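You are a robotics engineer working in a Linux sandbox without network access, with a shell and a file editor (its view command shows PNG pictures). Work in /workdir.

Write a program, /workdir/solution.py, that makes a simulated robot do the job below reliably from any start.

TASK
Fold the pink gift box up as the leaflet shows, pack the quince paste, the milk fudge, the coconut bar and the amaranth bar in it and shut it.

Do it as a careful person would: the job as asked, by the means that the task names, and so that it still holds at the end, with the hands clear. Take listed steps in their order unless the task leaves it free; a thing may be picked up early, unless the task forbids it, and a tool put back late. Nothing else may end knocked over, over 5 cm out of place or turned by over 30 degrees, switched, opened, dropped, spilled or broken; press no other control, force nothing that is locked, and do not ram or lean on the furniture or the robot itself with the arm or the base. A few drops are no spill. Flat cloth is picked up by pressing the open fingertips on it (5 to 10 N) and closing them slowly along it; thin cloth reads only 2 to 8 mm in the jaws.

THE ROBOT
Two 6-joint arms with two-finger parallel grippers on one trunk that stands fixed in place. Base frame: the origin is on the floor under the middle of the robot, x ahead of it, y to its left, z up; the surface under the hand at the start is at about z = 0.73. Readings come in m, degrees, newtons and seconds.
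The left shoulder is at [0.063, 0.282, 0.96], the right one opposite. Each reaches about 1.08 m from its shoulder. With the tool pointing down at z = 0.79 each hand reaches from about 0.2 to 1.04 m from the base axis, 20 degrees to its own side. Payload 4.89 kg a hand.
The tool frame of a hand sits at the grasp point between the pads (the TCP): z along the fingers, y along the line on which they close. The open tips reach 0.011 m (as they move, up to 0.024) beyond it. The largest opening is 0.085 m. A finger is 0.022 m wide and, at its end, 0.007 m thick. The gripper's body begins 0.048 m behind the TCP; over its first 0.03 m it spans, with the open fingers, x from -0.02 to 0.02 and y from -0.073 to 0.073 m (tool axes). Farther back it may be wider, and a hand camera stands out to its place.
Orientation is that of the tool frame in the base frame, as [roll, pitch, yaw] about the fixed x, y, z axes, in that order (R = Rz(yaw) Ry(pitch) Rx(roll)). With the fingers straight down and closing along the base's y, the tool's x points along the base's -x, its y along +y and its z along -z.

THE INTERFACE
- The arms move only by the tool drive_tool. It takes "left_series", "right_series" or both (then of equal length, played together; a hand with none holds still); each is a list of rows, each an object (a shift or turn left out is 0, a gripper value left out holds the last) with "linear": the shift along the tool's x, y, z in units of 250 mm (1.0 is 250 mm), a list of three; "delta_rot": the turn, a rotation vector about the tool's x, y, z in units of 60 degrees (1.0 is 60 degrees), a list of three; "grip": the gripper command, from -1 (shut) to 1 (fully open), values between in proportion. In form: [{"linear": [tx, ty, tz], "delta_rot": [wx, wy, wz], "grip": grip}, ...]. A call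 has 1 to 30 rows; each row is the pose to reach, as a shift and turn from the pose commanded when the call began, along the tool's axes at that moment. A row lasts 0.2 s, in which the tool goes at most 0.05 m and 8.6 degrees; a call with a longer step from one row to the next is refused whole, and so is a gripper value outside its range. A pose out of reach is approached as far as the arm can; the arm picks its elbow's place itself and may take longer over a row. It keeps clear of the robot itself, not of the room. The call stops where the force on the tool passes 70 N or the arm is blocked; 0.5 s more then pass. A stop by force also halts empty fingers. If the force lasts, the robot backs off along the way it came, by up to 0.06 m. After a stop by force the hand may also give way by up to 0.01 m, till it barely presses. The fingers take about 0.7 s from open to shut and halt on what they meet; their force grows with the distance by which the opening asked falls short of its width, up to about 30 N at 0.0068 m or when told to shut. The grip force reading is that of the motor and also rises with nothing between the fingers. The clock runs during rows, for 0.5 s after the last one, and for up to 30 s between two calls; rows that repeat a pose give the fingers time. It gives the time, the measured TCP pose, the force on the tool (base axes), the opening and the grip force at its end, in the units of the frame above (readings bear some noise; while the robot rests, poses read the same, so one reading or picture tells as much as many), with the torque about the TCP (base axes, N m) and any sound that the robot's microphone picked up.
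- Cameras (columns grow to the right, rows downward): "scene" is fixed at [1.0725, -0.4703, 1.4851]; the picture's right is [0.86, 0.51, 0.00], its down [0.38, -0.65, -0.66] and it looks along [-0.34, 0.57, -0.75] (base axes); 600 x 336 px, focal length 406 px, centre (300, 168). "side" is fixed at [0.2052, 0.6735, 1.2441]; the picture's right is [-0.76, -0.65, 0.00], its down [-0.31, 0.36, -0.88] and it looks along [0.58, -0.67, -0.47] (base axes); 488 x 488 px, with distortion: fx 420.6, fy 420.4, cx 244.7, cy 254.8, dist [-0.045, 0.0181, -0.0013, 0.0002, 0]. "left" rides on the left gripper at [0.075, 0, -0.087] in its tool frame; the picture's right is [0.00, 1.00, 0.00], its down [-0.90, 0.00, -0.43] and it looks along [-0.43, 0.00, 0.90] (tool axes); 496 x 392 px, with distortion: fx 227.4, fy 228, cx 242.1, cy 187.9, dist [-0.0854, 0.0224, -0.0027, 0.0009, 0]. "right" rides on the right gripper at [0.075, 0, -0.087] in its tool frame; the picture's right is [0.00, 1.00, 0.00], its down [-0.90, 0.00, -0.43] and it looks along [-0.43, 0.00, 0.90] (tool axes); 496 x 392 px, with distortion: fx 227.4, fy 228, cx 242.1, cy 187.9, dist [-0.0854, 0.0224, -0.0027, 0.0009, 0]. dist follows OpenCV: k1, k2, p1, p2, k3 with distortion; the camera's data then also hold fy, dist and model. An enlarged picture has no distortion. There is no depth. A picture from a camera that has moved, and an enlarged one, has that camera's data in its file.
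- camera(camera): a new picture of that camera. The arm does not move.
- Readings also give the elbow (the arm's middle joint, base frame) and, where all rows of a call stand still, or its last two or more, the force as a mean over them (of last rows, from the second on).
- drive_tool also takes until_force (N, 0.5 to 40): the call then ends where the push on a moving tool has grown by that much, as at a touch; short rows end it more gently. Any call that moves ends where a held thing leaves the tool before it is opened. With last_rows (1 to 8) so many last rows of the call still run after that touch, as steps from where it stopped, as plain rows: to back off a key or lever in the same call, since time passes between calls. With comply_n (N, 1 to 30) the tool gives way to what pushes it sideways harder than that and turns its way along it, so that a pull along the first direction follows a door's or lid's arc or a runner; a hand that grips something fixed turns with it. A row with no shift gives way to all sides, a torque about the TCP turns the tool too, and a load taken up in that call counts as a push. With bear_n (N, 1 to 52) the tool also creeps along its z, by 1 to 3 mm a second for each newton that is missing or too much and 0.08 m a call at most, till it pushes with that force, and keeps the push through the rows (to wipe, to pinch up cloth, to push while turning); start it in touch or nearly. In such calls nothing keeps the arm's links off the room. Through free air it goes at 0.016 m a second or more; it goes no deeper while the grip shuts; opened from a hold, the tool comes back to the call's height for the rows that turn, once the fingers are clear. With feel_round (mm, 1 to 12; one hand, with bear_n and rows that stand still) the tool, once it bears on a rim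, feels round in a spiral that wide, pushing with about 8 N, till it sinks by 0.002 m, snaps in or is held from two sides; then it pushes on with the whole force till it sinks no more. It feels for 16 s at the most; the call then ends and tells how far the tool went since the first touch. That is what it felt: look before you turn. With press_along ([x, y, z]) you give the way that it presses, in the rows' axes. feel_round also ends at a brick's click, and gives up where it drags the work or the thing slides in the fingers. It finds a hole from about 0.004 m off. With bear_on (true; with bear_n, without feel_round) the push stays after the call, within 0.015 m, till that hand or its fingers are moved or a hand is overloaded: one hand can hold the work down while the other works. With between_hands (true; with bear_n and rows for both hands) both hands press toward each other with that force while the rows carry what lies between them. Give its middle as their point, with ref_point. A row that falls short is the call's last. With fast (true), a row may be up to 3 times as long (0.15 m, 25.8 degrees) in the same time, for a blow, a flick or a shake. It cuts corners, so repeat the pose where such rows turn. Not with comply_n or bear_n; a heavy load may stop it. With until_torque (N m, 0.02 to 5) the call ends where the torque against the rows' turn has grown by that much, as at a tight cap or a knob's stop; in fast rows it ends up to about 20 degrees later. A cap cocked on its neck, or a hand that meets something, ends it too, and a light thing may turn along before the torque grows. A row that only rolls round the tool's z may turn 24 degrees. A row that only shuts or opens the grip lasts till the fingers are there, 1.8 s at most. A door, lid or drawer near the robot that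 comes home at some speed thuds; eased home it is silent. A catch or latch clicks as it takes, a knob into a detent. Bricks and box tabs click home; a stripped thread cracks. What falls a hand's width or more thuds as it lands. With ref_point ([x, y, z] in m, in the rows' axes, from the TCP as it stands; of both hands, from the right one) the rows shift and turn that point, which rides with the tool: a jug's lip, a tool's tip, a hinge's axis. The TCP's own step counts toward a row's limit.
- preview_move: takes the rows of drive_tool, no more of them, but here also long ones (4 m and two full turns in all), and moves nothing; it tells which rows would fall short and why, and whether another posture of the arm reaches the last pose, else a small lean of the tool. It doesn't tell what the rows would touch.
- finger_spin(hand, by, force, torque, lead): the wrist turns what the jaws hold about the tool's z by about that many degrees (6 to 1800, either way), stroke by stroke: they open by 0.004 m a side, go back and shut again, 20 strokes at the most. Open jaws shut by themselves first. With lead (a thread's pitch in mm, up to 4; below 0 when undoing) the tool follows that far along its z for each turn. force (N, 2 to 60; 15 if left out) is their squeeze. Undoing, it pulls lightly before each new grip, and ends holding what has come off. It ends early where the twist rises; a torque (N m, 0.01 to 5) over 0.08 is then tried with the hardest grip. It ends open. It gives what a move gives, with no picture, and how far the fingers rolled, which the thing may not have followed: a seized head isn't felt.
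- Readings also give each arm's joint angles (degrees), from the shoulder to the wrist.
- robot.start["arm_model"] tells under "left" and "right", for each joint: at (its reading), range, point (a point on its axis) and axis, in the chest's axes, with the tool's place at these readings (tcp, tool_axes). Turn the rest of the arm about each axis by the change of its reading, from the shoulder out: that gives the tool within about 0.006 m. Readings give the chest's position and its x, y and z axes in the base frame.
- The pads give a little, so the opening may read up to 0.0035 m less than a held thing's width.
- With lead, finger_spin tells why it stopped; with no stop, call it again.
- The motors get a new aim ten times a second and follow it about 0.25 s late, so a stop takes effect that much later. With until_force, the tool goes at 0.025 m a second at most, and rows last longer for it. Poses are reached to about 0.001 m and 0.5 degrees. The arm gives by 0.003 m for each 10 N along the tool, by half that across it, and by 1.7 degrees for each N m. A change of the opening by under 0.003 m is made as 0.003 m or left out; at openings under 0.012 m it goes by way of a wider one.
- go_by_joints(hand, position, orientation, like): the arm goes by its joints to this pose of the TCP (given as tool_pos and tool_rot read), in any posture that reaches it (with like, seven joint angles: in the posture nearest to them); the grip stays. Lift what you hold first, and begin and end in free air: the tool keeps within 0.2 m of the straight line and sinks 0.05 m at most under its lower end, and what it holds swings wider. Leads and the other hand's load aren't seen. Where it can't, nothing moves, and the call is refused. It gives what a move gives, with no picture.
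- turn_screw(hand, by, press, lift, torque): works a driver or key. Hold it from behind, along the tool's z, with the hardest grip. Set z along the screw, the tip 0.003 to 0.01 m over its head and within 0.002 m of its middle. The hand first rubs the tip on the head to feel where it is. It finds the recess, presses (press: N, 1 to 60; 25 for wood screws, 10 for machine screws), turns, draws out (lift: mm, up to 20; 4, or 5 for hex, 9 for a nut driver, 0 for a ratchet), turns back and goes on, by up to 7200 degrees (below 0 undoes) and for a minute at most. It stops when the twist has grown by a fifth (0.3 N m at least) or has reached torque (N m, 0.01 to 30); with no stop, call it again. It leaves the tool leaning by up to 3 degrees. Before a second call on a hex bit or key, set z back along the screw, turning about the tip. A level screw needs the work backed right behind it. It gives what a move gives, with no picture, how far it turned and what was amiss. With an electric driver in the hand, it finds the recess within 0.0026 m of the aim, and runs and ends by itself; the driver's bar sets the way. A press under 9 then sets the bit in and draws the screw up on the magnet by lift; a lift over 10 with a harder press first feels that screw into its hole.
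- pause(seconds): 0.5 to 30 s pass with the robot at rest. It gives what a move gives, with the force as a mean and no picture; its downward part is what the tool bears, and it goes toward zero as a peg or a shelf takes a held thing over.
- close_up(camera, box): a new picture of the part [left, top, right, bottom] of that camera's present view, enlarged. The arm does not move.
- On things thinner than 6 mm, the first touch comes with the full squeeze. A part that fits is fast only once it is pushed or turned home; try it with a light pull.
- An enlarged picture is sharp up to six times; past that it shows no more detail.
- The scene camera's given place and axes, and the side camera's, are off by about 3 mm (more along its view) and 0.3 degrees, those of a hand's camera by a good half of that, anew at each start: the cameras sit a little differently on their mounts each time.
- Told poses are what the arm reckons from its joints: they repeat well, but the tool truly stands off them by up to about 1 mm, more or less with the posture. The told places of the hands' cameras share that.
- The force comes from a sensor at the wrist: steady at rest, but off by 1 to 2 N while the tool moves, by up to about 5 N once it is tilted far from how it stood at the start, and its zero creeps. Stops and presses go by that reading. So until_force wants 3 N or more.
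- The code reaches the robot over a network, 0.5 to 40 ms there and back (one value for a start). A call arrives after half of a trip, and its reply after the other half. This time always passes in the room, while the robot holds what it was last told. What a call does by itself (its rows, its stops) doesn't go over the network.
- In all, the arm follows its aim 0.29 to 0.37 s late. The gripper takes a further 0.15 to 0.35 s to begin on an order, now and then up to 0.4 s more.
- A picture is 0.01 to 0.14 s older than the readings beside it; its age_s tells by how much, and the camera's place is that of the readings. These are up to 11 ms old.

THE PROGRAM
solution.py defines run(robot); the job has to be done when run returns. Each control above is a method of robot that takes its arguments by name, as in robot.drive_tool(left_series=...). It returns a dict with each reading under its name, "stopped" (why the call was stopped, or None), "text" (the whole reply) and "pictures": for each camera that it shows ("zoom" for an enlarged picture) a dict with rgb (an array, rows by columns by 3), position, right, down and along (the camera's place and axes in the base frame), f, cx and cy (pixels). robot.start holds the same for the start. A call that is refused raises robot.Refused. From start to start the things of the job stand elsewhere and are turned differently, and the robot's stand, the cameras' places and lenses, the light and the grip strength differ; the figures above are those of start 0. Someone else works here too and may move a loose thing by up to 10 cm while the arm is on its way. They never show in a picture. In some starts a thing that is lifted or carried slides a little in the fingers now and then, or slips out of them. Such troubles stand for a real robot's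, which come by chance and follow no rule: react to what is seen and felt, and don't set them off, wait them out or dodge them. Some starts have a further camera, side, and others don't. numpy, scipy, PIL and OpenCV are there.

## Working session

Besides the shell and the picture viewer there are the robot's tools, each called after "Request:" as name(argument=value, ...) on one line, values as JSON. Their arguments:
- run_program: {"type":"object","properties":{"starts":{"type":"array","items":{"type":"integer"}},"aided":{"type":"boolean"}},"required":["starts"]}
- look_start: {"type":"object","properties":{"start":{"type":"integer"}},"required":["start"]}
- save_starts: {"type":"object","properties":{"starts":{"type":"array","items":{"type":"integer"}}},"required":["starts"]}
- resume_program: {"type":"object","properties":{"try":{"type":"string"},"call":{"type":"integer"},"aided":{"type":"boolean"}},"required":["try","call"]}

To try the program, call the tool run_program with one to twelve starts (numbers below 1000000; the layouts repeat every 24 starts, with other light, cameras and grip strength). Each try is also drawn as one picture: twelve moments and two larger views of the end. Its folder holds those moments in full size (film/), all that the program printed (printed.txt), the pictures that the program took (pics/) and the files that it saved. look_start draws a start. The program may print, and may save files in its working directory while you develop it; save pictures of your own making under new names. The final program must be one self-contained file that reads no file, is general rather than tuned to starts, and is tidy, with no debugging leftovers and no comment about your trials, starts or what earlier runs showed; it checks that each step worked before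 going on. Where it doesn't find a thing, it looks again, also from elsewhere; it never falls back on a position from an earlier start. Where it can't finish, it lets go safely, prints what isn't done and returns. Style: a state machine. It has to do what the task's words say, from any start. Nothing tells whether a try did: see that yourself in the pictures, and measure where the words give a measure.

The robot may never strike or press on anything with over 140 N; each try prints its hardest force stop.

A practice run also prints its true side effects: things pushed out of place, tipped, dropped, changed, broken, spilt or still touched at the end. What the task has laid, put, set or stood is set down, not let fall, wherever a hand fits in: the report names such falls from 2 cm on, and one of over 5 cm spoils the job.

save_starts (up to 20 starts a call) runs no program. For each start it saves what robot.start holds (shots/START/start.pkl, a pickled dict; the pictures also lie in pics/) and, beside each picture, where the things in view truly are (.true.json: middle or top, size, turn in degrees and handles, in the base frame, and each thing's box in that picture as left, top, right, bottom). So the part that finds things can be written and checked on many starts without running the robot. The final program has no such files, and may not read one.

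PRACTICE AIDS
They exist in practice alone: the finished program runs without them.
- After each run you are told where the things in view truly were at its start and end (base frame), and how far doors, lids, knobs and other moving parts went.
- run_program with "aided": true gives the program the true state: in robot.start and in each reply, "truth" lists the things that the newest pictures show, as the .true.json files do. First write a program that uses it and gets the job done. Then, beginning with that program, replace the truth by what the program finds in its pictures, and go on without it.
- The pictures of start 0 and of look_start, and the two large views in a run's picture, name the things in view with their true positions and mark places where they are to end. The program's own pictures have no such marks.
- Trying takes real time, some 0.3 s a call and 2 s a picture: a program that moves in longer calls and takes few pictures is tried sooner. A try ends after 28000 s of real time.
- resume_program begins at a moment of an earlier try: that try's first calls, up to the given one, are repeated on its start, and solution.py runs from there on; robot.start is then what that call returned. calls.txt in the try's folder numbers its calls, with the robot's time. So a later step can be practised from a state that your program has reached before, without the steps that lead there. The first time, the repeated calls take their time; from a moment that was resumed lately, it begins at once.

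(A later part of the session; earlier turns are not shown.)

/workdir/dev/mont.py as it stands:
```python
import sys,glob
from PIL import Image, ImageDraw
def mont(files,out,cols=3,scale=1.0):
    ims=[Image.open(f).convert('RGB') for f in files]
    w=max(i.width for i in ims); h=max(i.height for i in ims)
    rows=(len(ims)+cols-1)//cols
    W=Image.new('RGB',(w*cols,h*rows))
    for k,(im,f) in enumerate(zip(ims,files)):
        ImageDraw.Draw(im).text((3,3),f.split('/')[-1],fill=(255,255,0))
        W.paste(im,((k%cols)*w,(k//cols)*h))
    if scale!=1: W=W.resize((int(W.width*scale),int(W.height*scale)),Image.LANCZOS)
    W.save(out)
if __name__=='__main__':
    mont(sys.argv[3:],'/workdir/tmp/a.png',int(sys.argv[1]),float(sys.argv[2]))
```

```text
truly, at the start (base frame, m): pink gift box middle [0.788, 0.139, 0.731], turned -97.0 degrees; quince paste middle [0.665, 0.399, 0.739], turned -25.0 degrees; pink gift box inside top [0.792, 0.139, 0.732], turned -97.0 degrees; milk fudge middle [0.954, -0.118, 0.739], turned -83.0 degrees; coconut bar middle [0.779, -0.192, 0.739], turned 164.0 degrees; amaranth bar middle [0.951, 0.309, 0.739], turned 177.0 degrees; pink gift box right inner wall middle [0.767, -0.027, 0.731], turned to 0.0 degrees (shut 90.0, open 0.0); pink gift box right wall top middle [0.77, 0.0, 0.731], turned to 0.0 degrees (shut 90.0, open 0.0); pink gift box right front ear middle [0.697, 0.043, 0.731], turned to -0.0 degrees (shut 90.0, open 0.0); pink gift box right outer wall middle [0.774, 0.028, 0.731], turned to -0.0 degrees (shut 90.0, open 0.0); pink gift box left front ear middle [0.724, 0.255, 0.731], turned to -0.0 degrees (shut 90.0, open 0.0); pink gift box right back ear middle [0.852, 0.024, 0.731], turned to 0.0 degrees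 (shut 90.0, open 0.0); brass wing nut middle [0.84, 0.497, 0.83], turned -90.0 degrees; pink gift box front wall middle [0.709, 0.149, 0.731], turned to 0.0 degrees (shut 90.0, open 0.0); pink gift box left inner wall middle [0.809, 0.306, 0.731], turned to 0.0 degrees (shut 90.0, open 0.0); pink gift box left wall top middle [0.805, 0.279, 0.731], turned to 0.0 degrees (shut 90.0, open 0.0)
truly, at the end (base frame, m): pink gift box middle [0.678, 0.076, 0.731], turned -90.0 degrees; quince paste middle [0.697, 0.115, 0.741], turned -91.0 degrees; pink gift box inside top [0.682, 0.076, 0.732], turned -90.0 degrees; milk fudge middle [0.699, 0.038, 0.741], turned -90.0 degrees; coconut bar middle [0.658, 0.034, 0.741], turned 89.0 degrees; amaranth bar middle [0.657, 0.111, 0.741], turned -91.0 degrees; pink gift box left wall top middle [0.678, 0.16, 0.783], turned to 90.0 degrees (shut 90.0, open 0.0); pink gift box right wall top middle [0.678, -0.008, 0.783], turned to 91.5 degrees (shut 90.0, open 0.0); pink gift box left back ear middle [0.708, 0.159, 0.755], turned to 89.5 degrees (shut 90.0, open 0.0); pink gift box left outer wall middle [0.678, 0.162, 0.757], turned to 89.5 degrees (shut 90.0, open 0.0); pink gift box left lid wing middle [0.676, 0.154, 0.763], turned to 88.8 degrees (shut 90.0, open 0.0); pink gift box left inner wall middle [0.678, 0.157, 0.758], turned to 89.2 degrees (shut 90.0, open 0.0); pink gift box right lid wing middle [0.677, -0.002, 0.763], turned to 88.7 degrees (shut 90.0, open 0.0); pink gift box right outer wall middle [0.678, -0.01, 0.757], turned to 89.5 degrees (shut 90.0, open 0.0); pink gift box left front ear middle [0.648, 0.159, 0.756], turned to 89.5 degrees (shut 90.0, open 0.0); pink gift box right inner wall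 middle [0.678, -0.005, 0.757], turned to 87.7 degrees (shut 90.0, open 0.0)
truly, parts that move: pink gift box right inner wall turns from 90 (shut) to 0 (open) degrees: 0 at the start, 0 to 107.8 on the way, 87.7 at the end; pink gift box right wall top turns from 90 (shut) to 0 (open) degrees: 0 at the start, -0.1 to 102.8 on the way, 91.5 at the end; pink gift box right front ear turns from 90 (shut) to 0 (open) degrees: -0 at the start, -28.5 to 157.6 on the way, 89.5 at the end; pink gift box right outer wall turns from 90 (shut) to 0 (open) degrees: -0 at the start, -0 to 90.5 on the way, 89.5 at the end; pink gift box left front ear turns from 90 (shut) to 0 (open) degrees: -0 at the start, -28.5 to 162.2 on the way, 89.5 at the end; pink gift box right back ear turns from 90 (shut) to 0 (open) degrees: 0 at the start, -27.7 to 150.1 on the way, 89.5 at the end; pink gift box front wall turns from 90 (shut) to 0 (open) degrees: 0 at the start, 0 to 150.4 on the way, 89.2 at the end; pink gift box left inner wall turns from 90 (shut) to 0 (open) degrees: 0 at the start, 0 to 106.1 on the way, 89.2 at the end
PACK: the amaranth bar is not where it was

start 221: the program ran to its end; ended at 667 s after 387 calls; force stops 0; side effects: none; picture: runs/101_start221/film.png
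truly, at the start (base frame, m): pink gift box middle [0.775, -0.019, 0.731], turned -19.0 degrees; quince paste middle [0.715, 0.254, 0.739], turned -161.0 degrees; pink gift box inside top [0.777, -0.015, 0.732], turned -19.0 degrees; milk fudge middle [0.873, -0.306, 0.739], turned -121.0 degrees; coconut bar middle [0.775, -0.295, 0.739], turned -9.0 degrees; amaranth bar middle [0.665, 0.177, 0.739], turned -53.0 degrees; brass wing nut middle [0.84, 0.347, 0.83], turned -90.0 degrees; pink gift box front wall middle [0.749, -0.093, 0.731], turned to 0.0 degrees (shut 90.0, open 0.0); mill bridge middle [0.84, 0.411, 0.819], turned -90.0 degrees; pink gift box left front ear middle [0.649, -0.057, 0.731], turned to -0.0 degrees (shut 90.0, open 0.0); pink gift box right front ear middle [0.85, -0.127, 0.731], turned to -0.0 degrees (shut 90.0, open 0.0); pink gift box left lid wing middle [0.736, 0.164, 0.731], turned to 0.0 degrees (shut 90.0, open 0.0); pink gift box left outer wall middle [0.669, 0.018, 0.731], turned to -0.0 degrees (shut 90.0, open 0.0); pink gift box left wall top middle [0.643, 0.027, 0.731], turned to -0.0 degrees (shut 90.0, open 0.0); pink gift box left inner wall middle [0.616, 0.037, 0.731], turned to -0.0 degrees (shut 90.0, open 0.0); pink gift box tuck flap middle [0.852, 0.202, 0.731], turned to -0.0 degrees (shut 90.0, open 0.0)
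truly, at the end (base frame, m): pink gift box middle [0.683, 0.0, 0.731], turned -90.0 degrees; quince paste middle [0.705, 0.04, 0.741], turned -90.0 degrees; pink gift box inside top [0.687, 0.0, 0.732], turned -90.0 degrees; milk fudge middle [0.705, -0.037, 0.741], turned -92.0 degrees; coconut bar middle [0.664, -0.04, 0.741], turned -91.0 degrees; amaranth bar middle [0.663, 0.037, 0.741], turned -91.0 degrees; pink gift box right wall top middle [0.683, -0.084, 0.783], turned to 91.0 degrees (shut 90.0, open 0.0); pink gift box left wall top middle [0.684, 0.084, 0.783], turned to 89.9 degrees (shut 90.0, open 0.0); pink gift box right back ear middle [0.713, -0.084, 0.755], turned to 89.5 degrees (shut 90.0, open 0.0); pink gift box right outer wall middle [0.683, -0.086, 0.757], turned to 89.5 degrees (shut 90.0, open 0.0); pink gift box right lid wing middle [0.681, -0.078, 0.763], turned to 87.9 degrees (shut 90.0, open 0.0); pink gift box right inner wall middle [0.683, -0.081, 0.757], turned to 89.0 degrees (shut 90.0, open 0.0); pink gift box left lid wing middle [0.682, 0.078, 0.763], turned to 88.8 degrees (shut 90.0, open 0.0); pink gift box left outer wall middle [0.684, 0.086, 0.757], turned to 89.5 degrees (shut 90.0, open 0.0); pink gift box right front ear middle [0.652, -0.083, 0.756], turned to 89.5 degrees (shut 90.0, open 0.0); pink gift box left inner wall middle [0.684, 0.081, 0.758], turned to 89.3 degrees (shut 90.0, open 0.0)
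truly, parts that move: pink gift box front wall turns from 90 (shut) to 0 (open) degrees: 0 at the start, 0 to 149.8 on the way, 89.1 at the end; pink gift box left front ear turns from 90 (shut) to 0 (open) degrees: -0 at the start, -27.7 to 160.6 on the way, 89.5 at the end; pink gift box right front ear turns from 90 (shut) to 0 (open) degrees: -0 at the start, -27.7 to 157.9 on the way, 89.5 at the end; pink gift box left lid wing turns from 90 (shut) to 0 (open) degrees: 0 at the start, 0 to 140.7 on the way, 88.8 at the end; pink gift box left outer wall turns from 90 (shut) to 0 (open) degrees: -0 at the start, -0 to 90.5 on the way, 89.5 at the end; pink gift box left wall top turns from 90 (shut) to 0 (open) degrees: -0 at the start, -0 to 102.8 on the way, 89.9 at the end; pink gift box left inner wall turns from 90 (shut) to 0 (open) degrees: -0 at the start, -0 to 106.4 on the way, 89.3 at the end; pink gift box tuck flap turns from 90 (shut) to 0 (open) degrees: -0 at the start, -0 to 107.5 on the way, 90.4 at the end

start 222: the program ran to its end; ended at 605 s after 342 calls; force stops 0; side effects: none; picture: runs/101_start222/film.png
truly, at the start (base frame, m): pink gift box middle [0.755, 0.004, 0.731], turned -50.0 degrees; quince paste middle [0.638, 0.294, 0.739], turned 103.0 degrees; pink gift box inside top [0.759, 0.007, 0.732], turned -50.0 degrees; milk fudge middle [0.842, -0.253, 0.739], turned -48.0 degrees; coconut bar middle [0.652, -0.302, 0.739], turned 71.0 degrees; amaranth bar middle [0.723, 0.294, 0.739], turned 87.0 degrees; brass wing nut middle [0.79, 0.397, 0.83], turned -90.0 degrees; pink gift box left inner wall middle [0.648, 0.133, 0.731], turned to 0.0 degrees (shut 90.0, open 0.0); mill bridge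 middle [0.79, 0.461, 0.819], turned -90.0 degrees; pink gift box left wall top middle [0.666, 0.112, 0.731], turned to 0.0 degrees (shut 90.0, open 0.0); pink gift box left back ear middle [0.747, 0.136, 0.731], turned to 0.0 degrees (shut 90.0, open 0.0); pink gift box left outer wall middle [0.684, 0.09, 0.731], turned to -0.0 degrees (shut 90.0, open 0.0); brass wing nut middle [0.79, 0.525, 0.83], turned -90.0 degrees; pink gift box left lid wing middle [0.817, 0.18, 0.731], turned to 0.0 degrees (shut 90.0, open 0.0); pink gift box left front ear middle [0.627, 0.036, 0.731], turned to -0.0 degrees (shut 90.0, open 0.0); pink gift box right front ear middle [0.764, -0.128, 0.731], turned to -0.0 degrees (shut 90.0, open 0.0)
truly, at the end (base frame, m): pink gift box middle [0.631, -0.02, 0.731], turned -90.0 degrees; quince paste middle [0.653, 0.02, 0.741], turned 90.0 degrees; pink gift box inside top [0.635, -0.02, 0.732], turned -90.0 degrees; milk fudge middle [0.654, -0.056, 0.741], turned -89.0 degrees; coconut bar middle [0.614, -0.062, 0.741], turned 90.0 degrees; amaranth bar middle [0.612, 0.016, 0.741], turned 91.0 degrees; pink gift box right wall top middle [0.632, -0.104, 0.783], turned to 88.5 degrees (shut 90.0, open 0.0); pink gift box left wall top middle [0.631, 0.064, 0.783], turned to 91.9 degrees (shut 90.0, open 0.0); pink gift box right back ear middle [0.661, -0.104, 0.755], turned to 89.5 degrees (shut 90.0, open 0.0); pink gift box right outer wall middle [0.632, -0.106, 0.757], turned to 89.5 degrees (shut 90.0, open 0.0); pink gift box right lid wing middle [0.63, -0.098, 0.763], turned to 88.8 degrees (shut 90.0, open 0.0); pink gift box right inner wall middle [0.632, -0.101, 0.758], turned to 90.7 degrees (shut 90.0, open 0.0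); pink gift box left lid wing middle [0.629, 0.058, 0.763], turned to 88.2 degrees (shut 90.0, open 0.0); pink gift box left outer wall middle [0.631, 0.066, 0.757], turned to 89.5 degrees (shut 90.0, open 0.0); pink gift box right front ear middle [0.601, -0.104, 0.756], turned to 89.5 degrees (shut 90.0, open 0.0); pink gift box left inner wall middle [0.631, 0.061, 0.757], turned to 87.8 degrees (shut 90.0, open 0.0)
truly, parts that move: pink gift box left inner wall turns from 90 (shut) to 0 (open) degrees: 0 at the start, 0 to 107.7 on the way, 87.8 at the end; pink gift box left wall top turns from 90 (shut) to 0 (open) degrees: 0 at the start, -0.1 to 102.5 on the way, 91.9 at the end; pink gift box left back ear turns from 90 (shut) to 0 (open) degrees: 0 at the start, -27.9 to 149.4 on the way, 89.5 at the end; pink gift box left outer wall turns from 90 (shut) to 0 (open) degrees: -0 at the start, -0 to 90.5 on the way, 89.5 at the end; pink gift box left lid wing turns from 90 (shut) to 0 (open) degrees: 0 at the start, 0 to 143.2 on the way, 88.2 at the end; pink gift box left front ear turns from 90 (shut) to 0 (open) degrees: -0 at the start, -27.7 to 159.7 on the way, 89.5 at the end; pink gift box right front ear turns from 90 (shut) to 0 (open) degrees: -0 at the start, -27.7 to 160.3 on the way, 89.5 at the end; pink gift box right outer wall turns from 90 (shut) to 0 (open) degrees: -0 at the start, -0 to 90.5 on the way, 89.5 at the end

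start 223: the program ran to its end; ended at 691 s after 393 calls; force stops 0; side effects: none; picture: runs/101_start223/film.png
truly, at the start (base frame, m): pink gift box middle [0.775, -0.052, 0.731], turned -98.0 degrees; quince paste middle [0.608, 0.176, 0.739], turned 96.0 degrees; pink gift box inside top [0.779, -0.052, 0.732], turned -98.0 degrees; milk fudge middle [0.85, -0.25, 0.739], turned -138.0 degrees; coconut bar middle [0.983, -0.207, 0.739], turned 64.0 degrees; amaranth bar middle [0.685, 0.267, 0.739], turned 85.0 degrees; brass wing nut middle [0.79, 0.397, 0.83], turned -90.0 degrees; pink gift box right front ear middle [0.683, -0.146, 0.731], turned to -0.0 degrees (shut 90.0, open 0.0); pink gift box left front ear middle [0.714, 0.065, 0.731], turned to -0.0 degrees (shut 90.0, open 0.0); pink gift box right inner wall middle [0.751, -0.218, 0.731], turned to 0.0 degrees (shut 90.0, open 0.0); pink gift box right wall top middle [0.755, -0.191, 0.731], turned to 0.0 degrees (shut 90.0, open 0.0); pink gift box right outer wall middle [0.759, -0.163, 0.731], turned to -0.0 degrees (shut 90.0, open 0.0); pink gift box left inner wall middle [0.8, 0.114, 0.731], turned to 0.0 degrees (shut 90.0, open 0.0); pink gift box left wall top middle [0.796, 0.087, 0.731], turned to 0.0 degrees (shut 90.0, open 0.0); mill bridge middle [0.79, 0.461, 0.819], turned -90.0 degrees; pink gift box front wall middle [0.697, -0.04, 0.731], turned to 0.0 degrees (shut 90.0, open 0.0)
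truly, at the end (base frame, m): pink gift box middle [0.635, -0.022, 0.731], turned -90.0 degrees; quince paste middle [0.655, 0.02, 0.741], turned 90.0 degrees; pink gift box inside top [0.639, -0.022, 0.732], turned -90.0 degrees; milk fudge middle [0.656, -0.057, 0.741], turned 91.0 degrees; coconut bar middle [0.613, -0.063, 0.741], turned 89.0 degrees; amaranth bar middle [0.615, 0.015, 0.741], turned 90.0 degrees; pink gift box right wall top middle [0.635, -0.105, 0.783], turned to 88.5 degrees (shut 90.0, open 0.0); pink gift box left wall top middle [0.635, 0.062, 0.783], turned to 90.2 degrees (shut 90.0, open 0.0); pink gift box right back ear middle [0.665, -0.105, 0.755], turned to 89.5 degrees (shut 90.0, open 0.0); pink gift box right outer wall middle [0.635, -0.108, 0.757], turned to 89.5 degrees (shut 90.0, open 0.0); pink gift box right lid wing middle [0.634, -0.1, 0.763], turned to 88.8 degrees (shut 90.0, open 0.0); pink gift box right inner wall middle [0.635, -0.103, 0.758], turned to 90.7 degrees (shut 90.0, open 0.0); pink gift box left lid wing middle [0.633, 0.057, 0.763], turned to 87.7 degrees (shut 90.0, open 0.0); pink gift box left outer wall middle [0.635, 0.064, 0.757], turned to 89.5 degrees (shut 90.0, open 0.0); pink gift box right front ear middle [0.605, -0.105, 0.756], turned to 89.5 degrees (shut 90.0, open 0.0); pink gift box left inner wall middle [0.635, 0.06, 0.757], turned to 90.1 degrees (shut 90.0, open 0.0)
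truly, parts that move: pink gift box right front ear turns from 90 (shut) to 0 (open) degrees: -0 at the start, -27.7 to 158.8 on the way, 89.5 at the end; pink gift box left front ear turns from 90 (shut) to 0 (open) degrees: -0 at the start, -27.7 to 160.2 on the way, 89.5 at the end; pink gift box right inner wall turns from 90 (shut) to 0 (open) degrees: 0 at the start, 0 to 105.8 on the way, 90.7 at the end; pink gift box right wall top turns from 90 (shut) to 0 (open) degrees: 0 at the start, -0.1 to 101.5 on the way, 88.5 at the end; pink gift box right outer wall turns from 90 (shut) to 0 (open) degrees: -0 at the start, -0 to 90.5 on the way, 89.5 at the end; pink gift box left inner wall turns from 90 (shut) to 0 (open) degrees: 0 at the start, 0 to 106.4 on the way, 90.1 at the end; pink gift box left wall top turns from 90 (shut) to 0 (open) degrees: 0 at the start, -0.1 to 101.8 on the way, 90.2 at the end; pink gift box front wall turns from 90 (shut) to 0 (open) degrees: 0 at the start, 0 to 149.8 on the way, 89.1 at the end
```

View /workdir/runs/101_start217/film.png

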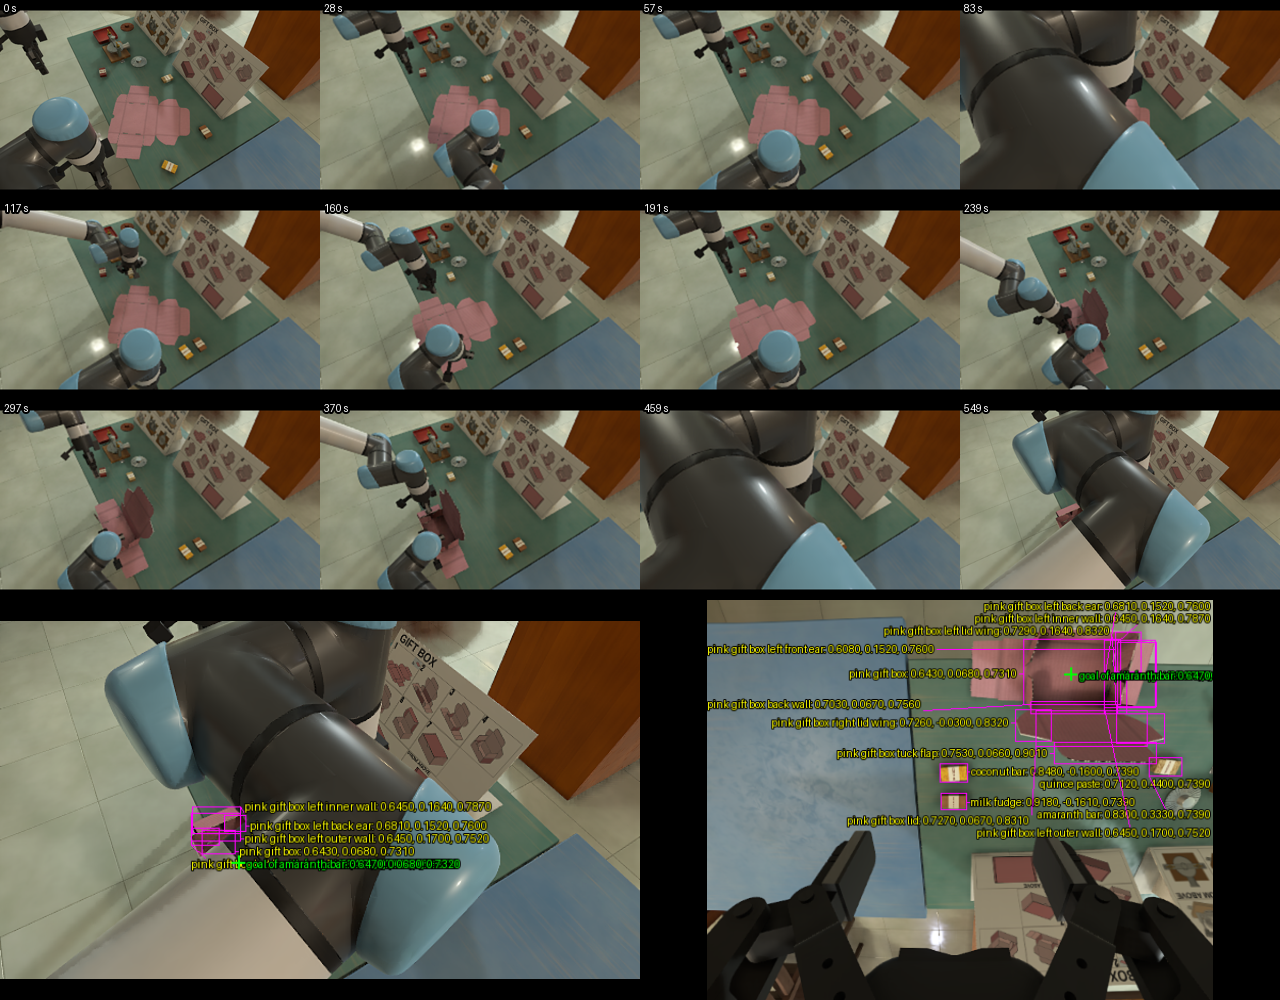

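```bash
cd /workdir && tail -130 runs/101_start217/calls.txt | cut -c1-200; ls runs/101_start217/pics/*.png | tail -40 | xargs -n1 basename | tr '\n' ' '
```

```text
211 381.7 s drive_tool
212 382.7 s pause
213 382.7 s close_up
214 383.6 s drive_tool
215 385.5 s drive_tool
216 390.3 s drive_tool
217 392.0 s drive_tool
218 393.6 s drive_tool
219 395.0 s drive_tool
220 396.7 s drive_tool
221 397.9 s drive_tool
222 398.9 s drive_tool
223 401.1 s drive_tool
224 402.4 s drive_tool
225 403.4 s drive_tool
226 405.6 s drive_tool
227 406.9 s drive_tool
228 408.1 s drive_tool
229 410.3 s drive_tool
230 411.5 s drive_tool
231 413.4 s drive_tool
232 414.4 s pause
233 414.4 s close_up
234 415.2 s drive_tool
235 417.1 s drive_tool
236 421.9 s drive_tool
237 423.2 s drive_tool
238 424.4 s drive_tool
239 426.0 s drive_tool
240 427.4 s drive_tool
241 428.5 s drive_tool
242 429.7 s drive_tool
243 432.2 s drive_tool
244 434.4 s drive_tool
245 435.7 s drive_tool
246 436.7 s drive_tool
247 438.9 s drive_tool
248 440.2 s drive_tool
249 441.4 s drive_tool
250 443.6 s drive_tool
251 444.8 s drive_tool
252 446.3 s drive_tool
253 448.2 s drive_tool
254 449.2 s pause
255 449.2 s close_up
256 450.7 s drive_tool
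257 451.9 s drive_tool
258 453.8 s drive_tool
259 455.6 s drive_tool
260 458.6 s drive_tool
261 459.6 s pause
262 459.6 s close_up
263 460.6 s pause
264 460.7 s close_up
265 466.7 s drive_tool
266 468.5 s drive_tool
267 469.5 s pause
268 469.5 s close_up
269 469.5 s close_up
270 471.2 s drive_tool
271 472.6 s drive_tool
272 474.8 s drive_tool
273 475.8 s pause
274 475.8 s close_up
275 476.9 s pause
276 476.9 s close_up
277 482.3 s drive_tool
278 483.9 s drive_tool
279 484.9 s pause
280 484.9 s close_up
281 484.9 s close_up
282 486.6 s drive_tool
283 488.0 s drive_tool
284 490.3 s drive_tool
285 491.3 s pause
286 491.3 s close_up
287 492.3 s pause
288 492.3 s close_up
289 495.4 s drive_tool
290 496.4 s pause
291 496.4 s close_up
292 497.4 s pause
293 497.4 s close_up
294 500.7 s drive_tool
295 501.7 s pause
296 501.8 s close_up
297 502.8 s pause
298 502.8 s close_up
299 505.8 s drive_tool
300 506.8 s pause
301 506.9 s close_up
302 507.9 s pause
303 507.9 s close_up
304 510.8 s drive_tool
305 511.8 s pause
306 511.8 s close_up
307 512.8 s pause
308 512.8 s close_up
309 516.8 s drive_tool
310 517.8 s pause
311 517.8 s close_up
312 518.8 s pause
313 518.8 s close_up
314 521.0 s drive_tool
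315 522.0 s pause
316 522.0 s close_up
317 523.1 s pause
318 523.1 s close_up
319 529.0 s drive_tool
320 531.3 s drive_tool
321 532.3 s pause
322 532.3 s close_up
323 532.3 s close_up
324 533.9 s drive_tool
325 535.3 s drive_tool
326 537.5 s drive_tool
327 538.5 s pause
328 538.5 s close_up
329 539.6 s pause
330 539.6 s close_up
331 542.0 s drive_tool
332 543.0 s pause
333 543.0 s close_up
334 544.0 s pause
335 544.0 s close_up
336 546.9 s drive_tool
337 547.9 s pause
338 547.9 s close_up
339 548.9 s pause
340 548.9 s close_up
149_zoom.png 150_zoom.png 164_zoom.png 176_zoom.png 195_zoom.png 213_zoom.png 222_zoom.png 248_zoom.png 270_zoom.png 293_zoom.png 301_zoom.png 303_zoom.png 307_zoom.png 308_zoom.png 313_zoom.png 315_zoom.png 320_zoom.png 321_zoom.png 326_zoom.png 328_zoom.png 331_zoom.png 333_zoom.png 336_zoom.png 338_zoom.png 341_zoom.png 343_zoom.png 347_zoom.png 349_zoom.png 352_zoom.png 354_zoom.png 357_zoom.png 359_zoom.png 363_zoom.png 364_zoom.png 370_zoom.png 372_zoom.png 375_zoom.png 377_zoom.png 380_zoom.png 382_zoom.png 
```

```bash
cd /workdir && wc -l src/*; cat src/g_job.py
```

```text
  237 src/a_core.py
   74 src/b_card.py
  276 src/c_vision.py
  133 src/d_scene.py
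  330 src/e_folds.py
  216 src/f_moves.py
  531 src/g_job.py
 1797 total


# -------- The state machine -------------------------------------------------------------------------------------------

class State(Enum):
    SURVEY = auto()
    PARK = auto()
    DRAG = auto()
    BACK_WALL = auto()
    FRONT_WALL = auto()
    EARS = auto()
    SIDE_WALLS = auto()
    SLIDE = auto()
    PACK = auto()
    WINGS = auto()
    FLAP = auto()
    LID = auto()
    RECOVER = auto()
    GIVE_UP = auto()
    END = auto()


# How often a state may be entered: 4 times, unless it is listed here.
MOST_VISITS = {State.SURVEY: 45, State.PARK: 14, State.DRAG: 16, State.EARS: 6, State.SIDE_WALLS: 6, State.PACK: 12,
               State.WINGS: 6, State.RECOVER: 14}
MOST_KNOCKS = 4
# The leaflet's steps in their order, each with the least angles of the hinges that show it done.
STEPS = {State.BACK_WALL: {"back wall": 70},
         State.FRONT_WALL: {"front wall": 75},
         State.EARS: {f"{hand} {end} ear": 78 for hand in HANDS for end in ("front", "back")},
         State.SIDE_WALLS: {f"{hand} inner wall": 90 for hand in HANDS},
         State.PACK: {},
         State.WINGS: {f"{hand} wing": 70 for hand in HANDS},
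         State.FLAP: {"flap": 28},
         State.LID: {"lid": 85}}
# The ways a side wall may stand (outer wall, top, inner wall): flat, sprung back, wrapped loosely, locked.
LOOSE, LOCKED = (89, 88, 89), (90, 90, 90)
WALL_SHAPES = ((0, 0, 0), (30, 50, 0), (52, 50, 55), LOOSE, LOCKED)
# Where the hands look down on the table from; when something is not found, they take the next place.
VANTAGES = ((0.68, 0.2, 1.2), (0.62, 0.32, 1.17), (0.74, 0.16, 1.14))
LOOK_FROM = ((190, 10, 180), (33, 0, -90))
STAND_BY = ((290, 0, 170), UPRIGHT, OPENING)


class Job:
    """One method for each state: it does its step, measures the result and names the next state."""

    def __init__(self, robot):
        self.arms = Arms(robot)
        self.eyes = Eyes(self.arms)
        self.grid = Grid(*AREA, 0.002)
        self.box = BoxFrame((0.75, 0, TABLE_HEIGHT), 0)
        self.table = self.site = None
        self.angles = {}
        self.sweets, self.packed = {}, {}
        self.holds = {}
        self.load = None
        self.visits = Counter()
        self.misses = 0

    def work(self, state=State.SURVEY):
        while state is not State.END:
            self.visits[state] += 1
            if self.visits[state] > MOST_VISITS.get(state, 4):
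                state = State.GIVE_UP
            try:
                state = getattr(self, state.name.lower())()
            except (Setback, ValueError, self.arms.robot.Refused) as setback:
                print(f"{state.name}: {setback}")
                state = State.END if state is State.GIVE_UP else State.RECOVER

    # What is done, and what comes next

    def undone(self, step, hand=""):
        """The hinges, or the sweets, that a step still lacks."""
        if step is State.PACK:
            return [name for name in TINTS if name not in self.packed]
        return [hinge for hinge, least in STEPS[step].items()
                if hinge.startswith(hand) and self.angles.get(hinge, 0) < least]

    def side_to_do(self, step, first):
        return next(box for box in (self.frame(first), self.frame(-first)) if self.undone(step, box.worker))

    def next_step(self):
        if not self.holds and self.misplaced():
            return State.PARK
        if self.off_site() > 1:
            return State.SLIDE if not self.undone(State.FRONT_WALL) else State.DRAG
        return next((step for step in STEPS if self.undone(step)), State.END)

    def packing_pose(self):
        return BoxFrame(self.site.to_base((0, INLAND_Y - OVERHANG_Y, 0)), self.site.yaw)

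    def goal(self):
        """Where the box belongs: over the table's edge until its walls are up, then wholly on the table."""
        return self.site.facing(1) if self.undone(State.SIDE_WALLS) else self.packing_pose()

    def off_site(self):
        """How far the box is from there, in units of what is tolerable."""
        x, y, _ = self.goal().from_base(self.box.origin)
        slack = 1 if not self.angles else 1.4 if self.undone(State.SIDE_WALLS) else 5
        return max(abs(x) / 8, abs(y) / 3, abs(wrapped(self.box.yaw - self.site.yaw)) / 1.2) / slack

    def frame(self, way=1):
        """The box as the hand nearer to its site sees it, or (way = -1) as the other one does."""
        return self.box.facing(way * self.site.side)

    # Looking

    def views_from_above(self):
        x, y, z = VANTAGES[self.misses % len(VANTAGES)]
        self.arms.fly({hand: [(np.array([x, way * y, z]), attitude(0, 0, 180), OPENING)]
                       for hand, way in zip(HANDS, (1, -1))})
        views = []
        for hand, way in zip(HANDS, (1, -1)):
            half = ((0.47, 0.55), (0.47, -0.1), (1.12, 0.6), (1.12, -0.1))
            views += self.eyes.look(np.array([(ahead, way * side, TABLE_HEIGHT) for ahead, side in half]), hand)
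        return views

    def find_box(self, views):
        """Searches the whole table for the box; tells whether its model fits what was found."""
        yaws = self.site.yaw + np.arange(-60, 61, 4) if self.angles else range(-180, 180, 4)
        box = search_box(views, self.box, self.angles, yaws)
        if self.angles:
            box = search_box(views, box, self.angles, box.yaw + np.arange(-20, 21, 4))
        else:
            self.eyes.balance(views, box)
        box, agreement = fit_box(views, box, self.angles, mounts=None if self.site else self.eyes.mounts)
        if agreement > 0.3:
            self.box = box
        return agreement > 0.3

    def inspect_blank(self, views):
        """Looks at the blank closely from two sides with each hand, which also shows how the cameras sit."""
        x, y, _ = self.box.to_base(BLANK_MIDDLE)
        for ahead, camera in ((0.03, 180), (0.0, 90)):
            self.arms.fly({hand: [(np.array([min(x + ahead, 0.76), y + way * 0.12, TABLE_HEIGHT + 0.19]),
                                   attitude(0, 0, way * camera), OPENING)] for hand, way in zip(HANDS, (1, -1))})
            views = views + self.eyes.look(box_points(self.box, {}), *HANDS)
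        self.box = fit_box(views, self.box, {}, mounts=self.eyes.mounts)[0]

    def inspect_box(self):
        """Measures the pose of the standing box from both sides."""
        self.arms.fly({box.worker: [box.tips(*LOOK_FROM)] for box in (self.frame(), self.frame(-1))})
        views = self.eyes.look(box_points(self.box, self.angles), *HANDS)
        box, agreement = fit_box(views, self.box, self.angles)
        if agreement < 0.35:
            raise Setback("the box is not where it was")
        self.box = box

    def verify(self, views):
        if not in_place(views, self.box, self.angles):
            raise Setback("the box has been moved")

    def examine(self, box, settings):
        """The working hand looks at the box and notes which of these settings its hinges have."""
        self.arms.fly({box.worker: [box.tips(*LOOK_FROM)]})
        views = self.eyes.look(box_points(self.box, *({**self.angles, **setting} for setting in settings)), box.worker)
        self.angles.update(likeliest(views, self.box, self.angles, settings))
        self.verify(views)
        return views[0]

    def find_sweets(self, views):
        """Searches the table, and then the box, for the sweets not yet packed; tells whether all are found."""
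        names = self.undone(State.PACK)
        allowed = self.table.open_ground()
        if self.angles:
            allowed &= ~grown(self.grid.paint([footprint(self.box, -86, 86, -54, 54)]), 6)
        self.sweets = named(search_sweets(views, self.grid, range(0, 180, 15), len(names), allowed), names)
        missing = [name for name in names if name not in self.sweets]
        if missing and not self.undone(State.SIDE_WALLS):
            self.find_in_box(missing[0])
        return len(self.sweets) + len(self.packed) == len(TINTS)

    def find_in_box(self, name):
        """Looks into the box for a sweet besides those that are known to be there."""
        box = self.frame()
        self.stand_by()
        grid = Grid(box.origin - 0.12, box.origin + 0.12, 0.0015)
        free = grid.paint([footprint(box, -64, 64, -37, 37)]) & ~grid.paint(map(Sweet.outline, self.packed.values()))
        self.arms.fly({box.worker: [box.tips(point, UPRIGHT, OPENING) for point in ((120, -20, 170), (0, 15, 240))]})
        views = self.eyes.look(footprint(box, -90, 90, -60, 60), box.worker)
        for sweet in search_sweets(views, grid, range(0, 180, 6), 1, free, box.origin):
            self.packed[name] = sweet

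    # Holding the box

    def hold(self, box, take, release):
        """This frame's holding hand takes the box over from its working hand."""
        if box.holder not in self.holds:
            self.holds[box.holder] = release, box
            take(self.arms, box)
        self.let_go(box.worker)

    def let_go(self, hand):
        if hand in self.holds:
            release, box = self.holds.pop(hand)
            release(self.arms, box)

    def stand_by(self, *hands):
        frames = [box for box in (self.site, self.site.mirror()) if box.worker in (hands or HANDS)]
        self.arms.fly({box.worker: [box.tips(*STAND_BY)] for box in frames})

    def free_hands(self):
        """Puts back what is being carried, lets the box go and lifts both hands clear."""
        if self.load:
            put_back(self.arms, *self.load)
        self.load = None
        for hand in sorted(HANDS, key=lambda hand: hand in self.holds):
            self.arms.settle(hand)
            self.let_go(hand)
            self.arms.withdraw(hand)

    # Making room for the work

    def box_side(self, thing):
        """1 for a thing to the right of the box's site, -1 for one to its left."""
        return 1 if self.site.facing(1).from_base(thing.origin)[0] > 0 else -1

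    def nearest_hand(self, sweet):
        return self.site.facing(self.box_side(sweet)).worker

    def busy_ground(self):
        outlines = [footprint(self.site, *zone) for zone in HAND_ZONES]
        if not self.angles:
            outlines += swept_outlines(drag_plan(self.box, self.site))
        return self.grid.gauge(self.grid.paint(outlines))

    def neighbours(self, name):
        outlines = [sweet.outline() for other, sweet in self.sweets.items() if other != name]
        return self.grid.gauge(self.grid.paint(outlines))

    def other_things(self, besides=False):
        return self.grid.gauge(self.table.behind_edge & ~(self.table.bare | besides))

    def box_ground(self, box):
        """The ground under the standing box and its spread wings."""
        return self.grid.gauge(self.grid.paint([footprint(box, -90, 90, -56, 56), footprint(box, -122, 122, 48, 60)]))

    def standing_ground(self):
        return self.box_ground(self.box) if self.angles else self.grid.gauge(self.grid.paint([]))

    def reaches(self, grip):
        return self.arms.stretch(grip.hand, grip.at(100)) < ARM_REACH

    def packing_grip(self, name, tilt):
        """The best grip by a sweet's ends that leads on to the box; None if it cannot be taken so where it lies."""
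        sweet, neighbours, things = self.sweets[name], self.neighbours(name), self.other_things()
        box = self.box_ground(self.packing_pose() if self.undone(State.SIDE_WALLS) else self.box)
        grips = [grip for grip in grips_on(sweet, [self.nearest_hand(sweet)], [tilt], [SWEET_LENGTH])
                 if self.reaches(grip) and neighbours(grip.fingers()) > 3 and box(grip.sweep()) > 8
                 and abs(self.site.from_base(sweet.origin)[0]) > 160]
        return max(grips, key=lambda grip: min(things(grip.sweep()), 15) - abs(grip.yaw + 90) / 20, default=None)

    def misplaced(self):
        """The sweets that lie in the work's way or cannot be taken well."""
        busy, folding = self.busy_ground(), self.undone(State.SIDE_WALLS)
        return [name for name, sweet in self.sweets.items()
                if (folding and busy(sweet.outline()) < 8)
                or not all(self.packing_grip(name, tilt) for tilt in PACKING_TILTS)]

    def parking_grip(self, name):
        """The grip that has most room round a sweet."""
        sweet = self.sweets[name]
        neighbours, box, things = self.neighbours(name), self.standing_ground(), self.other_things()
        grips = list(filter(self.reaches, grips_on(sweet, HANDS, (6, 18, 30))))
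        if not grips:
            raise Setback(f"the {name} is out of reach")
        return max(grips, key=lambda grip: 4 * min(neighbours(grip.fingers()), 8) + 8 * min(box(grip.body()), 6)
                   + min(things(grip.body()), 10) / 2 - grip.tilt / 6 + 20 * (grip.hand == self.nearest_hand(sweet)))

    def parking_place(self, name, grip):
        """The grip's pose at the roomiest place that is out of the work's way and has a clear way to it."""
        neighbours, box, things = self.neighbours(name), self.standing_ground(), self.other_things()
        ahead = self.other_things(besides=grown(self.grid.paint([grip.body()]), 8))
        busy, brink, side = self.busy_ground(), self.grid.gauge(~self.table.bare), self.box_side(grip)
        spots = self.grid.points(TABLE_HEIGHT)[::3, ::3][self.table.bare[::3, ::3]]
        spots = spots[self.site.facing(side).from_base(spots)[:, 0] > 0]
        choices = []
        for yaw in (yaw for yaw in (-175, -90, -5) if abs(yaw - grip.yaw) < 135):
            goal = grip.moved((0, 0, 0), yaw)
            sweet = Sweet((0, 0, 0), yaw + 90 * (grip.span < SWEET_LENGTH))
            again = max(grips_on(sweet, [grip.hand], [6], [SWEET_LENGTH]), key=lambda again: side * again.yaw)
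            outline, fingers, body = (spots[:, None] + points[::2] for points in (
                sweet.outline(), np.vstack([goal.fingers(), again.fingers()]), np.vstack([goal.body(), again.body()])))
            poses = [goal.at(100)] + [again.leaning(tilt).at(100) for tilt in PACKING_TILTS]
            stretch = np.max([self.arms.stretch(grip.hand, (spots + position, axes)) for position, axes, _ in poses], 0)
            room = np.min([busy(outline) - 14, brink(outline) - 6, neighbours(fingers) - 8, neighbours(outline) - 26,
                           (ARM_REACH - 0.015 - stretch) * 1000], 0)
            way = np.hstack([places[:, None] + grip.moved((0, 0, 0), turned).body()[::3]
                             for places, turned in way_round(grip, spots, yaw)])
            score = (np.minimum(room, 12) * 4 + np.minimum(box(way), 6) * 6 + np.minimum(ahead(way), 12) * 2.5
                     + np.minimum(things(body), 20) / 2 - np.linalg.norm(spots - grip.origin, axis=1) * 40
                     - abs(again.yaw + 90) / 30)
            choices.append((score.max(), room[score.argmax()], yaw, tuple(spots[score.argmax()])))
        _, room, yaw, spot = max(choices)
        if room < 0:
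            raise Setback(f"there is no room to set the {name} aside")
        return grip.moved(spot, yaw)

    def sight_sweet(self, name, grip, heights):
        """Looks at a sweet from one height after another, as glare may hide it, and aims the grip anew."""
        sweet = self.sweets[name]
        for height in heights:
            self.arms.fly({grip.hand: [grip.open_at(height)]})
            found = confirm_sweet(*self.eyes.look(footprint(sweet, -55, 55, -45, 45), grip.hand), sweet)
            if found:
                self.sweets[name] = found
                return grip.moved(found.origin, grip.yaw + found.yaw - sweet.yaw)
        raise Setback(f"the {name} is not where it was")

    def pick_up(self, name, grip):
        """Closes in on a sweet, looking on the way, and takes it. Returns the grip as made."""
        self.arms.fly({grip.hand: [grip.open_at(130)]})
        for heights in ((100, 140), (40, 70, 100)):
            grip = self.sight_sweet(name, grip, heights)
        self.arms.fly({grip.hand: [grip.open_at(30)]})
        if not close_on_sweet(self.arms, grip, name):
            self.arms.move({grip.hand: [grip.open_at(0)] * 2})
            raise Setback(f"the fingers missed the {name}")
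        return grip

    def free_slot(self, hand):
        """The side and row for the next sweet, and the height of what it will lie on."""
        own = 1 if hand == "right" else -1
        packed = self.grid.gauge(self.grid.paint(map(Sweet.outline, self.packed.values())))
        for side, row in ((own, BACK_ROW), (own, FRONT_ROW), (-own, BACK_ROW), (-own, FRONT_ROW)):
            if packed(footprint(self.box.facing(side), SLOT_X - 33, SLOT_X + 33, row - 14, row + 14)) > 0:
                return side, row, CARD
        return own, BACK_ROW, CARD + SWEET_HEIGHT

    # The states

    def survey(self):
        """Finds the box and the sweets from above."""
        views = self.views_from_above()
        found = self.find_box(views)
        if found:
            if not self.angles and (self.site is None or self.off_site() < 2):
                self.inspect_blank(views)
            if self.site is None:
                self.table = Table(views, self.grid, self.box)
            found = self.find_sweets(views)
        if not found:
            self.misses += 1
            return State.SURVEY if self.misses < 9 else State.GIVE_UP
        self.table.bare |= grown(self.grid.paint(map(Sweet.outline, self.sweets.values())), 9) & self.table.behind_edge
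        self.site = self.site or choose_site(self.table)
        if self.angles:
            self.stand_by()
            self.inspect_box()
        return self.next_step()

    def park(self):
        """Sets aside a sweet that lies in the way."""
        name = max(self.misplaced(), key=lambda name: min(self.neighbours(name)(self.parking_grip(name).fingers()), 8))
        grip = self.parking_grip(name)
        goal = self.parking_place(name, grip)
        self.stand_by()
        grip = self.pick_up(name, grip)
        way = [grip.at(28)] + [grip.moved(*pose).at(28) for pose in way_round(grip, goal.origin, goal.yaw)]
        self.load = grip, way
        carry(self.arms, grip.hand, way[:1])
        carry(self.arms, grip.hand, way[1:])
        set_down(self.arms, goal)
        self.load = None
        return State.SURVEY

    def drag(self):
        """Drags the blank to the table's edge."""
        first, last = drag_plan(self.box, self.site)[:2]
        holds = drag_holds(self.arms, self.table, first, last, flat=not self.angles)
        hover(self.arms, holds, 70)
        hover(self.arms, holds, 25)
        self.verify(self.eyes.look(box_points(self.box, self.angles), *HANDS))
        drag_blank(self.arms, holds, first, last)
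        return State.SURVEY

    def back_wall(self):
        """Raises the back wall, with the lid on it."""
        box = self.frame()
        if self.angles.get("back wall", 0) < 30:
            self.let_go(box.holder)
            self.stand_by()
            approach_blank(self.arms, box)
            self.verify(self.eyes.look(box_points(self.box, self.angles), *HANDS))
            self.holds[box.holder] = release_base, box
            lift_lid(self.arms, box)
        else:
            self.hold(box, press_base_from_front, release_base)
            go_behind_lid(self.arms, box, self.angles["back wall"], self.angles["lid"], -8)
        set_back_wall(self.arms, box)
        self.examine(box, [{"back wall": wall, "lid": lid} for wall in range(0, 96, 4) for lid in (0, -16)])
        if self.angles["back wall"] < 30:
            self.angles.clear()
            raise Setback("the finger missed the lid")
        self.arms.lift_off(box.holder)
        del self.holds[box.holder]
        return self.next_step()

    def front_wall(self):
        """Raises the front wall."""
        box = self.frame()
        self.hold(box, press_base, release_base)
        set_front_wall(self.arms, box)
        self.examine(box, [{"front wall": angle} for angle in range(90, -1, -5)])
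        return self.next_step()

    def ears(self):
        """Turns in the two ears on one side."""
        box = self.side_to_do(State.EARS, -1)
        self.hold(box, pinch_front_wall, release_front_wall)
        self.arms.fly({box.worker: [box.tips(*LOOK_FROM)]})
        ears = self.undone(State.EARS, box.worker)
        for ear in ears:
            (set_front_ear if "front" in ear else set_back_ear)(self.arms, box)
        view = self.examine(box, [{"back wall": wall} for wall in range(72, 93, 4)])
        self.angles.update({ear: edge_angle(view, self.box, self.angles, ear) for ear in ears})
        return self.next_step()

    def side_walls(self):
        """Wraps one side wall over its ears until its tabs click into the base."""
        box = self.side_to_do(State.SIDE_WALLS, 1)
        hinges = [f"{box.worker} {part}" for part in ("outer wall", "wall top", "inner wall")]
        self.hold(box, pinch_front_wall, release_front_wall)
        if (self.angles["lid"] < -8 or self.angles["back wall"] < 82) and self.visits[State.SIDE_WALLS] <= 2:
            nudge_upright(self.arms, box, 18)
            self.examine(box, [{"back wall": wall, "lid": lid} for wall in range(72, 93, 3) for lid in (-16, -8, 0)])
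            return State.SIDE_WALLS
        self.arms.fly({box.worker: [box.tips(*LOOK_FROM)]})
        clicks = self.arms.clicks
        if self.angles.get(hinges[0], 0) < 45:
            wrap_side_wall(self.arms, box, self.table)
        else:
            rewrap_side_wall(self.arms, box)
        seat_side_wall(self.arms, box)
        for y in (WALL_Y, 22, -28):
            if self.arms.clicks < clicks + 2:
                press_side_wall(self.arms, box, y)
        shapes = [shape for shape in WALL_SHAPES if shape != (LOOSE if self.arms.clicks > clicks else LOCKED)]
        view = self.examine(box, [dict(zip(hinges, shape)) for shape in shapes])
        if not self.undone(State.SIDE_WALLS, box.worker):
            upright = [{"back wall": 89, "lid": lid} for lid in range(-16, 7, 2)]
            self.angles.update(likeliest([view], self.box, self.angles, upright))
        return self.next_step()

    def slide(self):
        """Brings the standing box to where it belongs."""
        box = self.frame(-1 if self.site.worker in self.holds else 1)
        self.hold(box, pinch_front_wall, release_front_wall)
        self.box = self.goal()
        box = self.box.facing(box.side)
        self.holds[box.holder] = release_front_wall, box
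        slide_box(self.arms, box)
        self.let_go(box.holder)
        self.inspect_box()
        return self.next_step()

    def pack(self):
        """Sets the next sweet into the box, while the other hand watches that the box stays put."""
        name = self.undone(State.PACK)[0]
        hand = self.nearest_hand(self.sweets[name])
        side, row, floor = self.free_slot(hand)
        box, own = self.box.facing(side), self.box.facing(1 if hand == "right" else -1)
        self.arms.fly({hand: [own.tips(*STAND_BY)], own.holder: [own.mirror().tips(*LOOK_FROM)]})
        grip = self.pick_up(name, self.packing_grip(name, PACKING_TILTS[row < 0]))
        over, down = way_to_box(grip, box, row), way_into_box(grip, box, row, floor)
        self.load = grip, over + down
        carry(self.arms, hand, over[:3])
        self.verify(self.eyes.glance(box_points(self.box, self.angles), own.holder))
        carry(self.arms, hand, over[3:])
        self.verify(self.eyes.glance(box_points(self.box, self.angles), own.holder))
        carry(self.arms, hand, down, stride=17)
        self.load = None
        release_in_box(self.arms, grip, box, row)
        slot = Sweet(box.to_base((SLOT_X, row, 0)), box.yaw)
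        found = confirm_sweet(*self.eyes.look(footprint(box, -85, 85, -55, 55), hand), slot)
        self.stand_by(hand)
        if not found:
            return State.SURVEY
        self.packed[name] = Sweet(found.origin, found.yaw)
        del self.sweets[name]
        if not self.sweets:
            self.inspect_box()
        return self.next_step()

    def wings(self):
        """Turns in one of the lid's wings."""
        box = self.side_to_do(State.WINGS, -1)
        wing = f"{box.worker} wing"
        self.let_go(box.worker)
        self.hold(box, pinch_flap, release_flap)
        set_wing(self.arms, box)
        self.angles[wing] = edge_angle(self.examine(box, [{wing: 0}, {wing: 84}]), self.box, self.angles, wing)
        return self.next_step()

    def flap(self):
        """Bends the tuck flap."""
        box = self.frame()
        self.let_go(box.worker)
        self.hold(box, pinch_flap, release_flap)
        self.holds[box.worker] = leave_back, box.mirror()
        back_box(self.arms, box.mirror())
        set_flap(self.arms, box)
        del self.holds[box.holder]
        self.examine(box.mirror(), [{"flap": flap, "lid": lid} for flap in range(0, 81, 4) for lid in (0, 6)])
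        return self.next_step()

    def lid(self):
        """Closes the lid, with the flap tucked in."""
        box = self.frame(-1)
        self.hold(box, back_box, leave_back)
        tuck_flap(self.arms, box, self.angles["lid"], self.angles["flap"])
        self.let_go(box.holder)
        press_lid(self.arms, box)
        self.examine(box, [{"lid": 90, "flap": 90}] + [{"lid": lid, "flap": 52} for lid in range(0, 75, 4)]
                     + [{"lid": lid, "flap": 96} for lid in range(70, 85, 4)])
        return self.next_step()

    def recover(self):
        self.free_hands()
        return State.SURVEY if self.arms.knocks < MOST_KNOCKS else State.GIVE_UP

    def give_up(self):
        print("Not done:", ", ".join(part for step in STEPS for part in self.undone(step)))
        self.free_hands()
        return State.END


def run(robot):
    Job(robot).work()
```

```bash
cd /workdir && p=runs/101_start217/pics; python3 dev/mont.py 3 0.9 $p/195_zoom.png $p/213_zoom.png $p/222_zoom.png $p/248_zoom.png $p/270_zoom.png $p/293_zoom.png $p/301_zoom.png $p/307_zoom.png $p/308_zoom.png; sed -n 150,215p runs/101_start217/calls.txt | tr '\n' ';'
```

```text
150 249.7 s drive_tool;151 250.9 s drive_tool;152 252.1 s drive_tool;153 253.5 s drive_tool;154 255.0 s drive_tool;155 257.4 s drive_tool;156 260.4 s drive_tool;157 265.9 s pause;158 268.0 s drive_tool;159 271.0 s drive_tool;160 275.4 s drive_tool;161 280.9 s pause;162 283.1 s drive_tool;163 284.6 s drive_tool;164 285.6 s pause;165 285.6 s close_up;166 289.7 s drive_tool;167 291.0 s drive_tool;168 292.2 s drive_tool;169 294.0 s drive_tool;170 297.0 s drive_tool;171 299.5 s drive_tool;172 302.5 s drive_tool;173 308.0 s pause;174 310.0 s drive_tool;175 313.1 s drive_tool;176 317.5 s drive_tool;177 323.0 s pause;178 325.4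 s drive_tool;179 326.8 s drive_tool;180 327.8 s pause;181 327.8 s close_up;182 330.7 s drive_tool;183 333.0 s drive_tool;184 336.5 s pause;185 338.1 s drive_tool;186 339.8 s drive_tool;187 341.6 s drive_tool;188 342.6 s pause;189 342.6 s close_up;190 343.5 s drive_tool;191 345.5 s drive_tool;192 347.5 s drive_tool;193 350.8 s drive_tool;194 352.6 s drive_tool;195 356.1 s drive_tool;196 357.0 s drive_tool;197 359.2 s drive_tool;198 360.8 s drive_tool;199 362.2 s drive_tool;200 363.3 s drive_tool;201 364.5 s drive_tool;202 366.1 s drive_tool;203 368.6 s drive_tool;204 369.8 s drive_tool;205 371.7 s drive_tool;206 373.9 s drive_tool;207 375.2 s drive_tool;208 376.4 s drive_tool;209 378.6 s drive_tool;210 379.9 s drive_tool;211 381.7 s drive_tool;212 382.7 s pause;213 382.7 s close_up;214 383.6 s drive_tool;215 385.5 s drive_tool;
```

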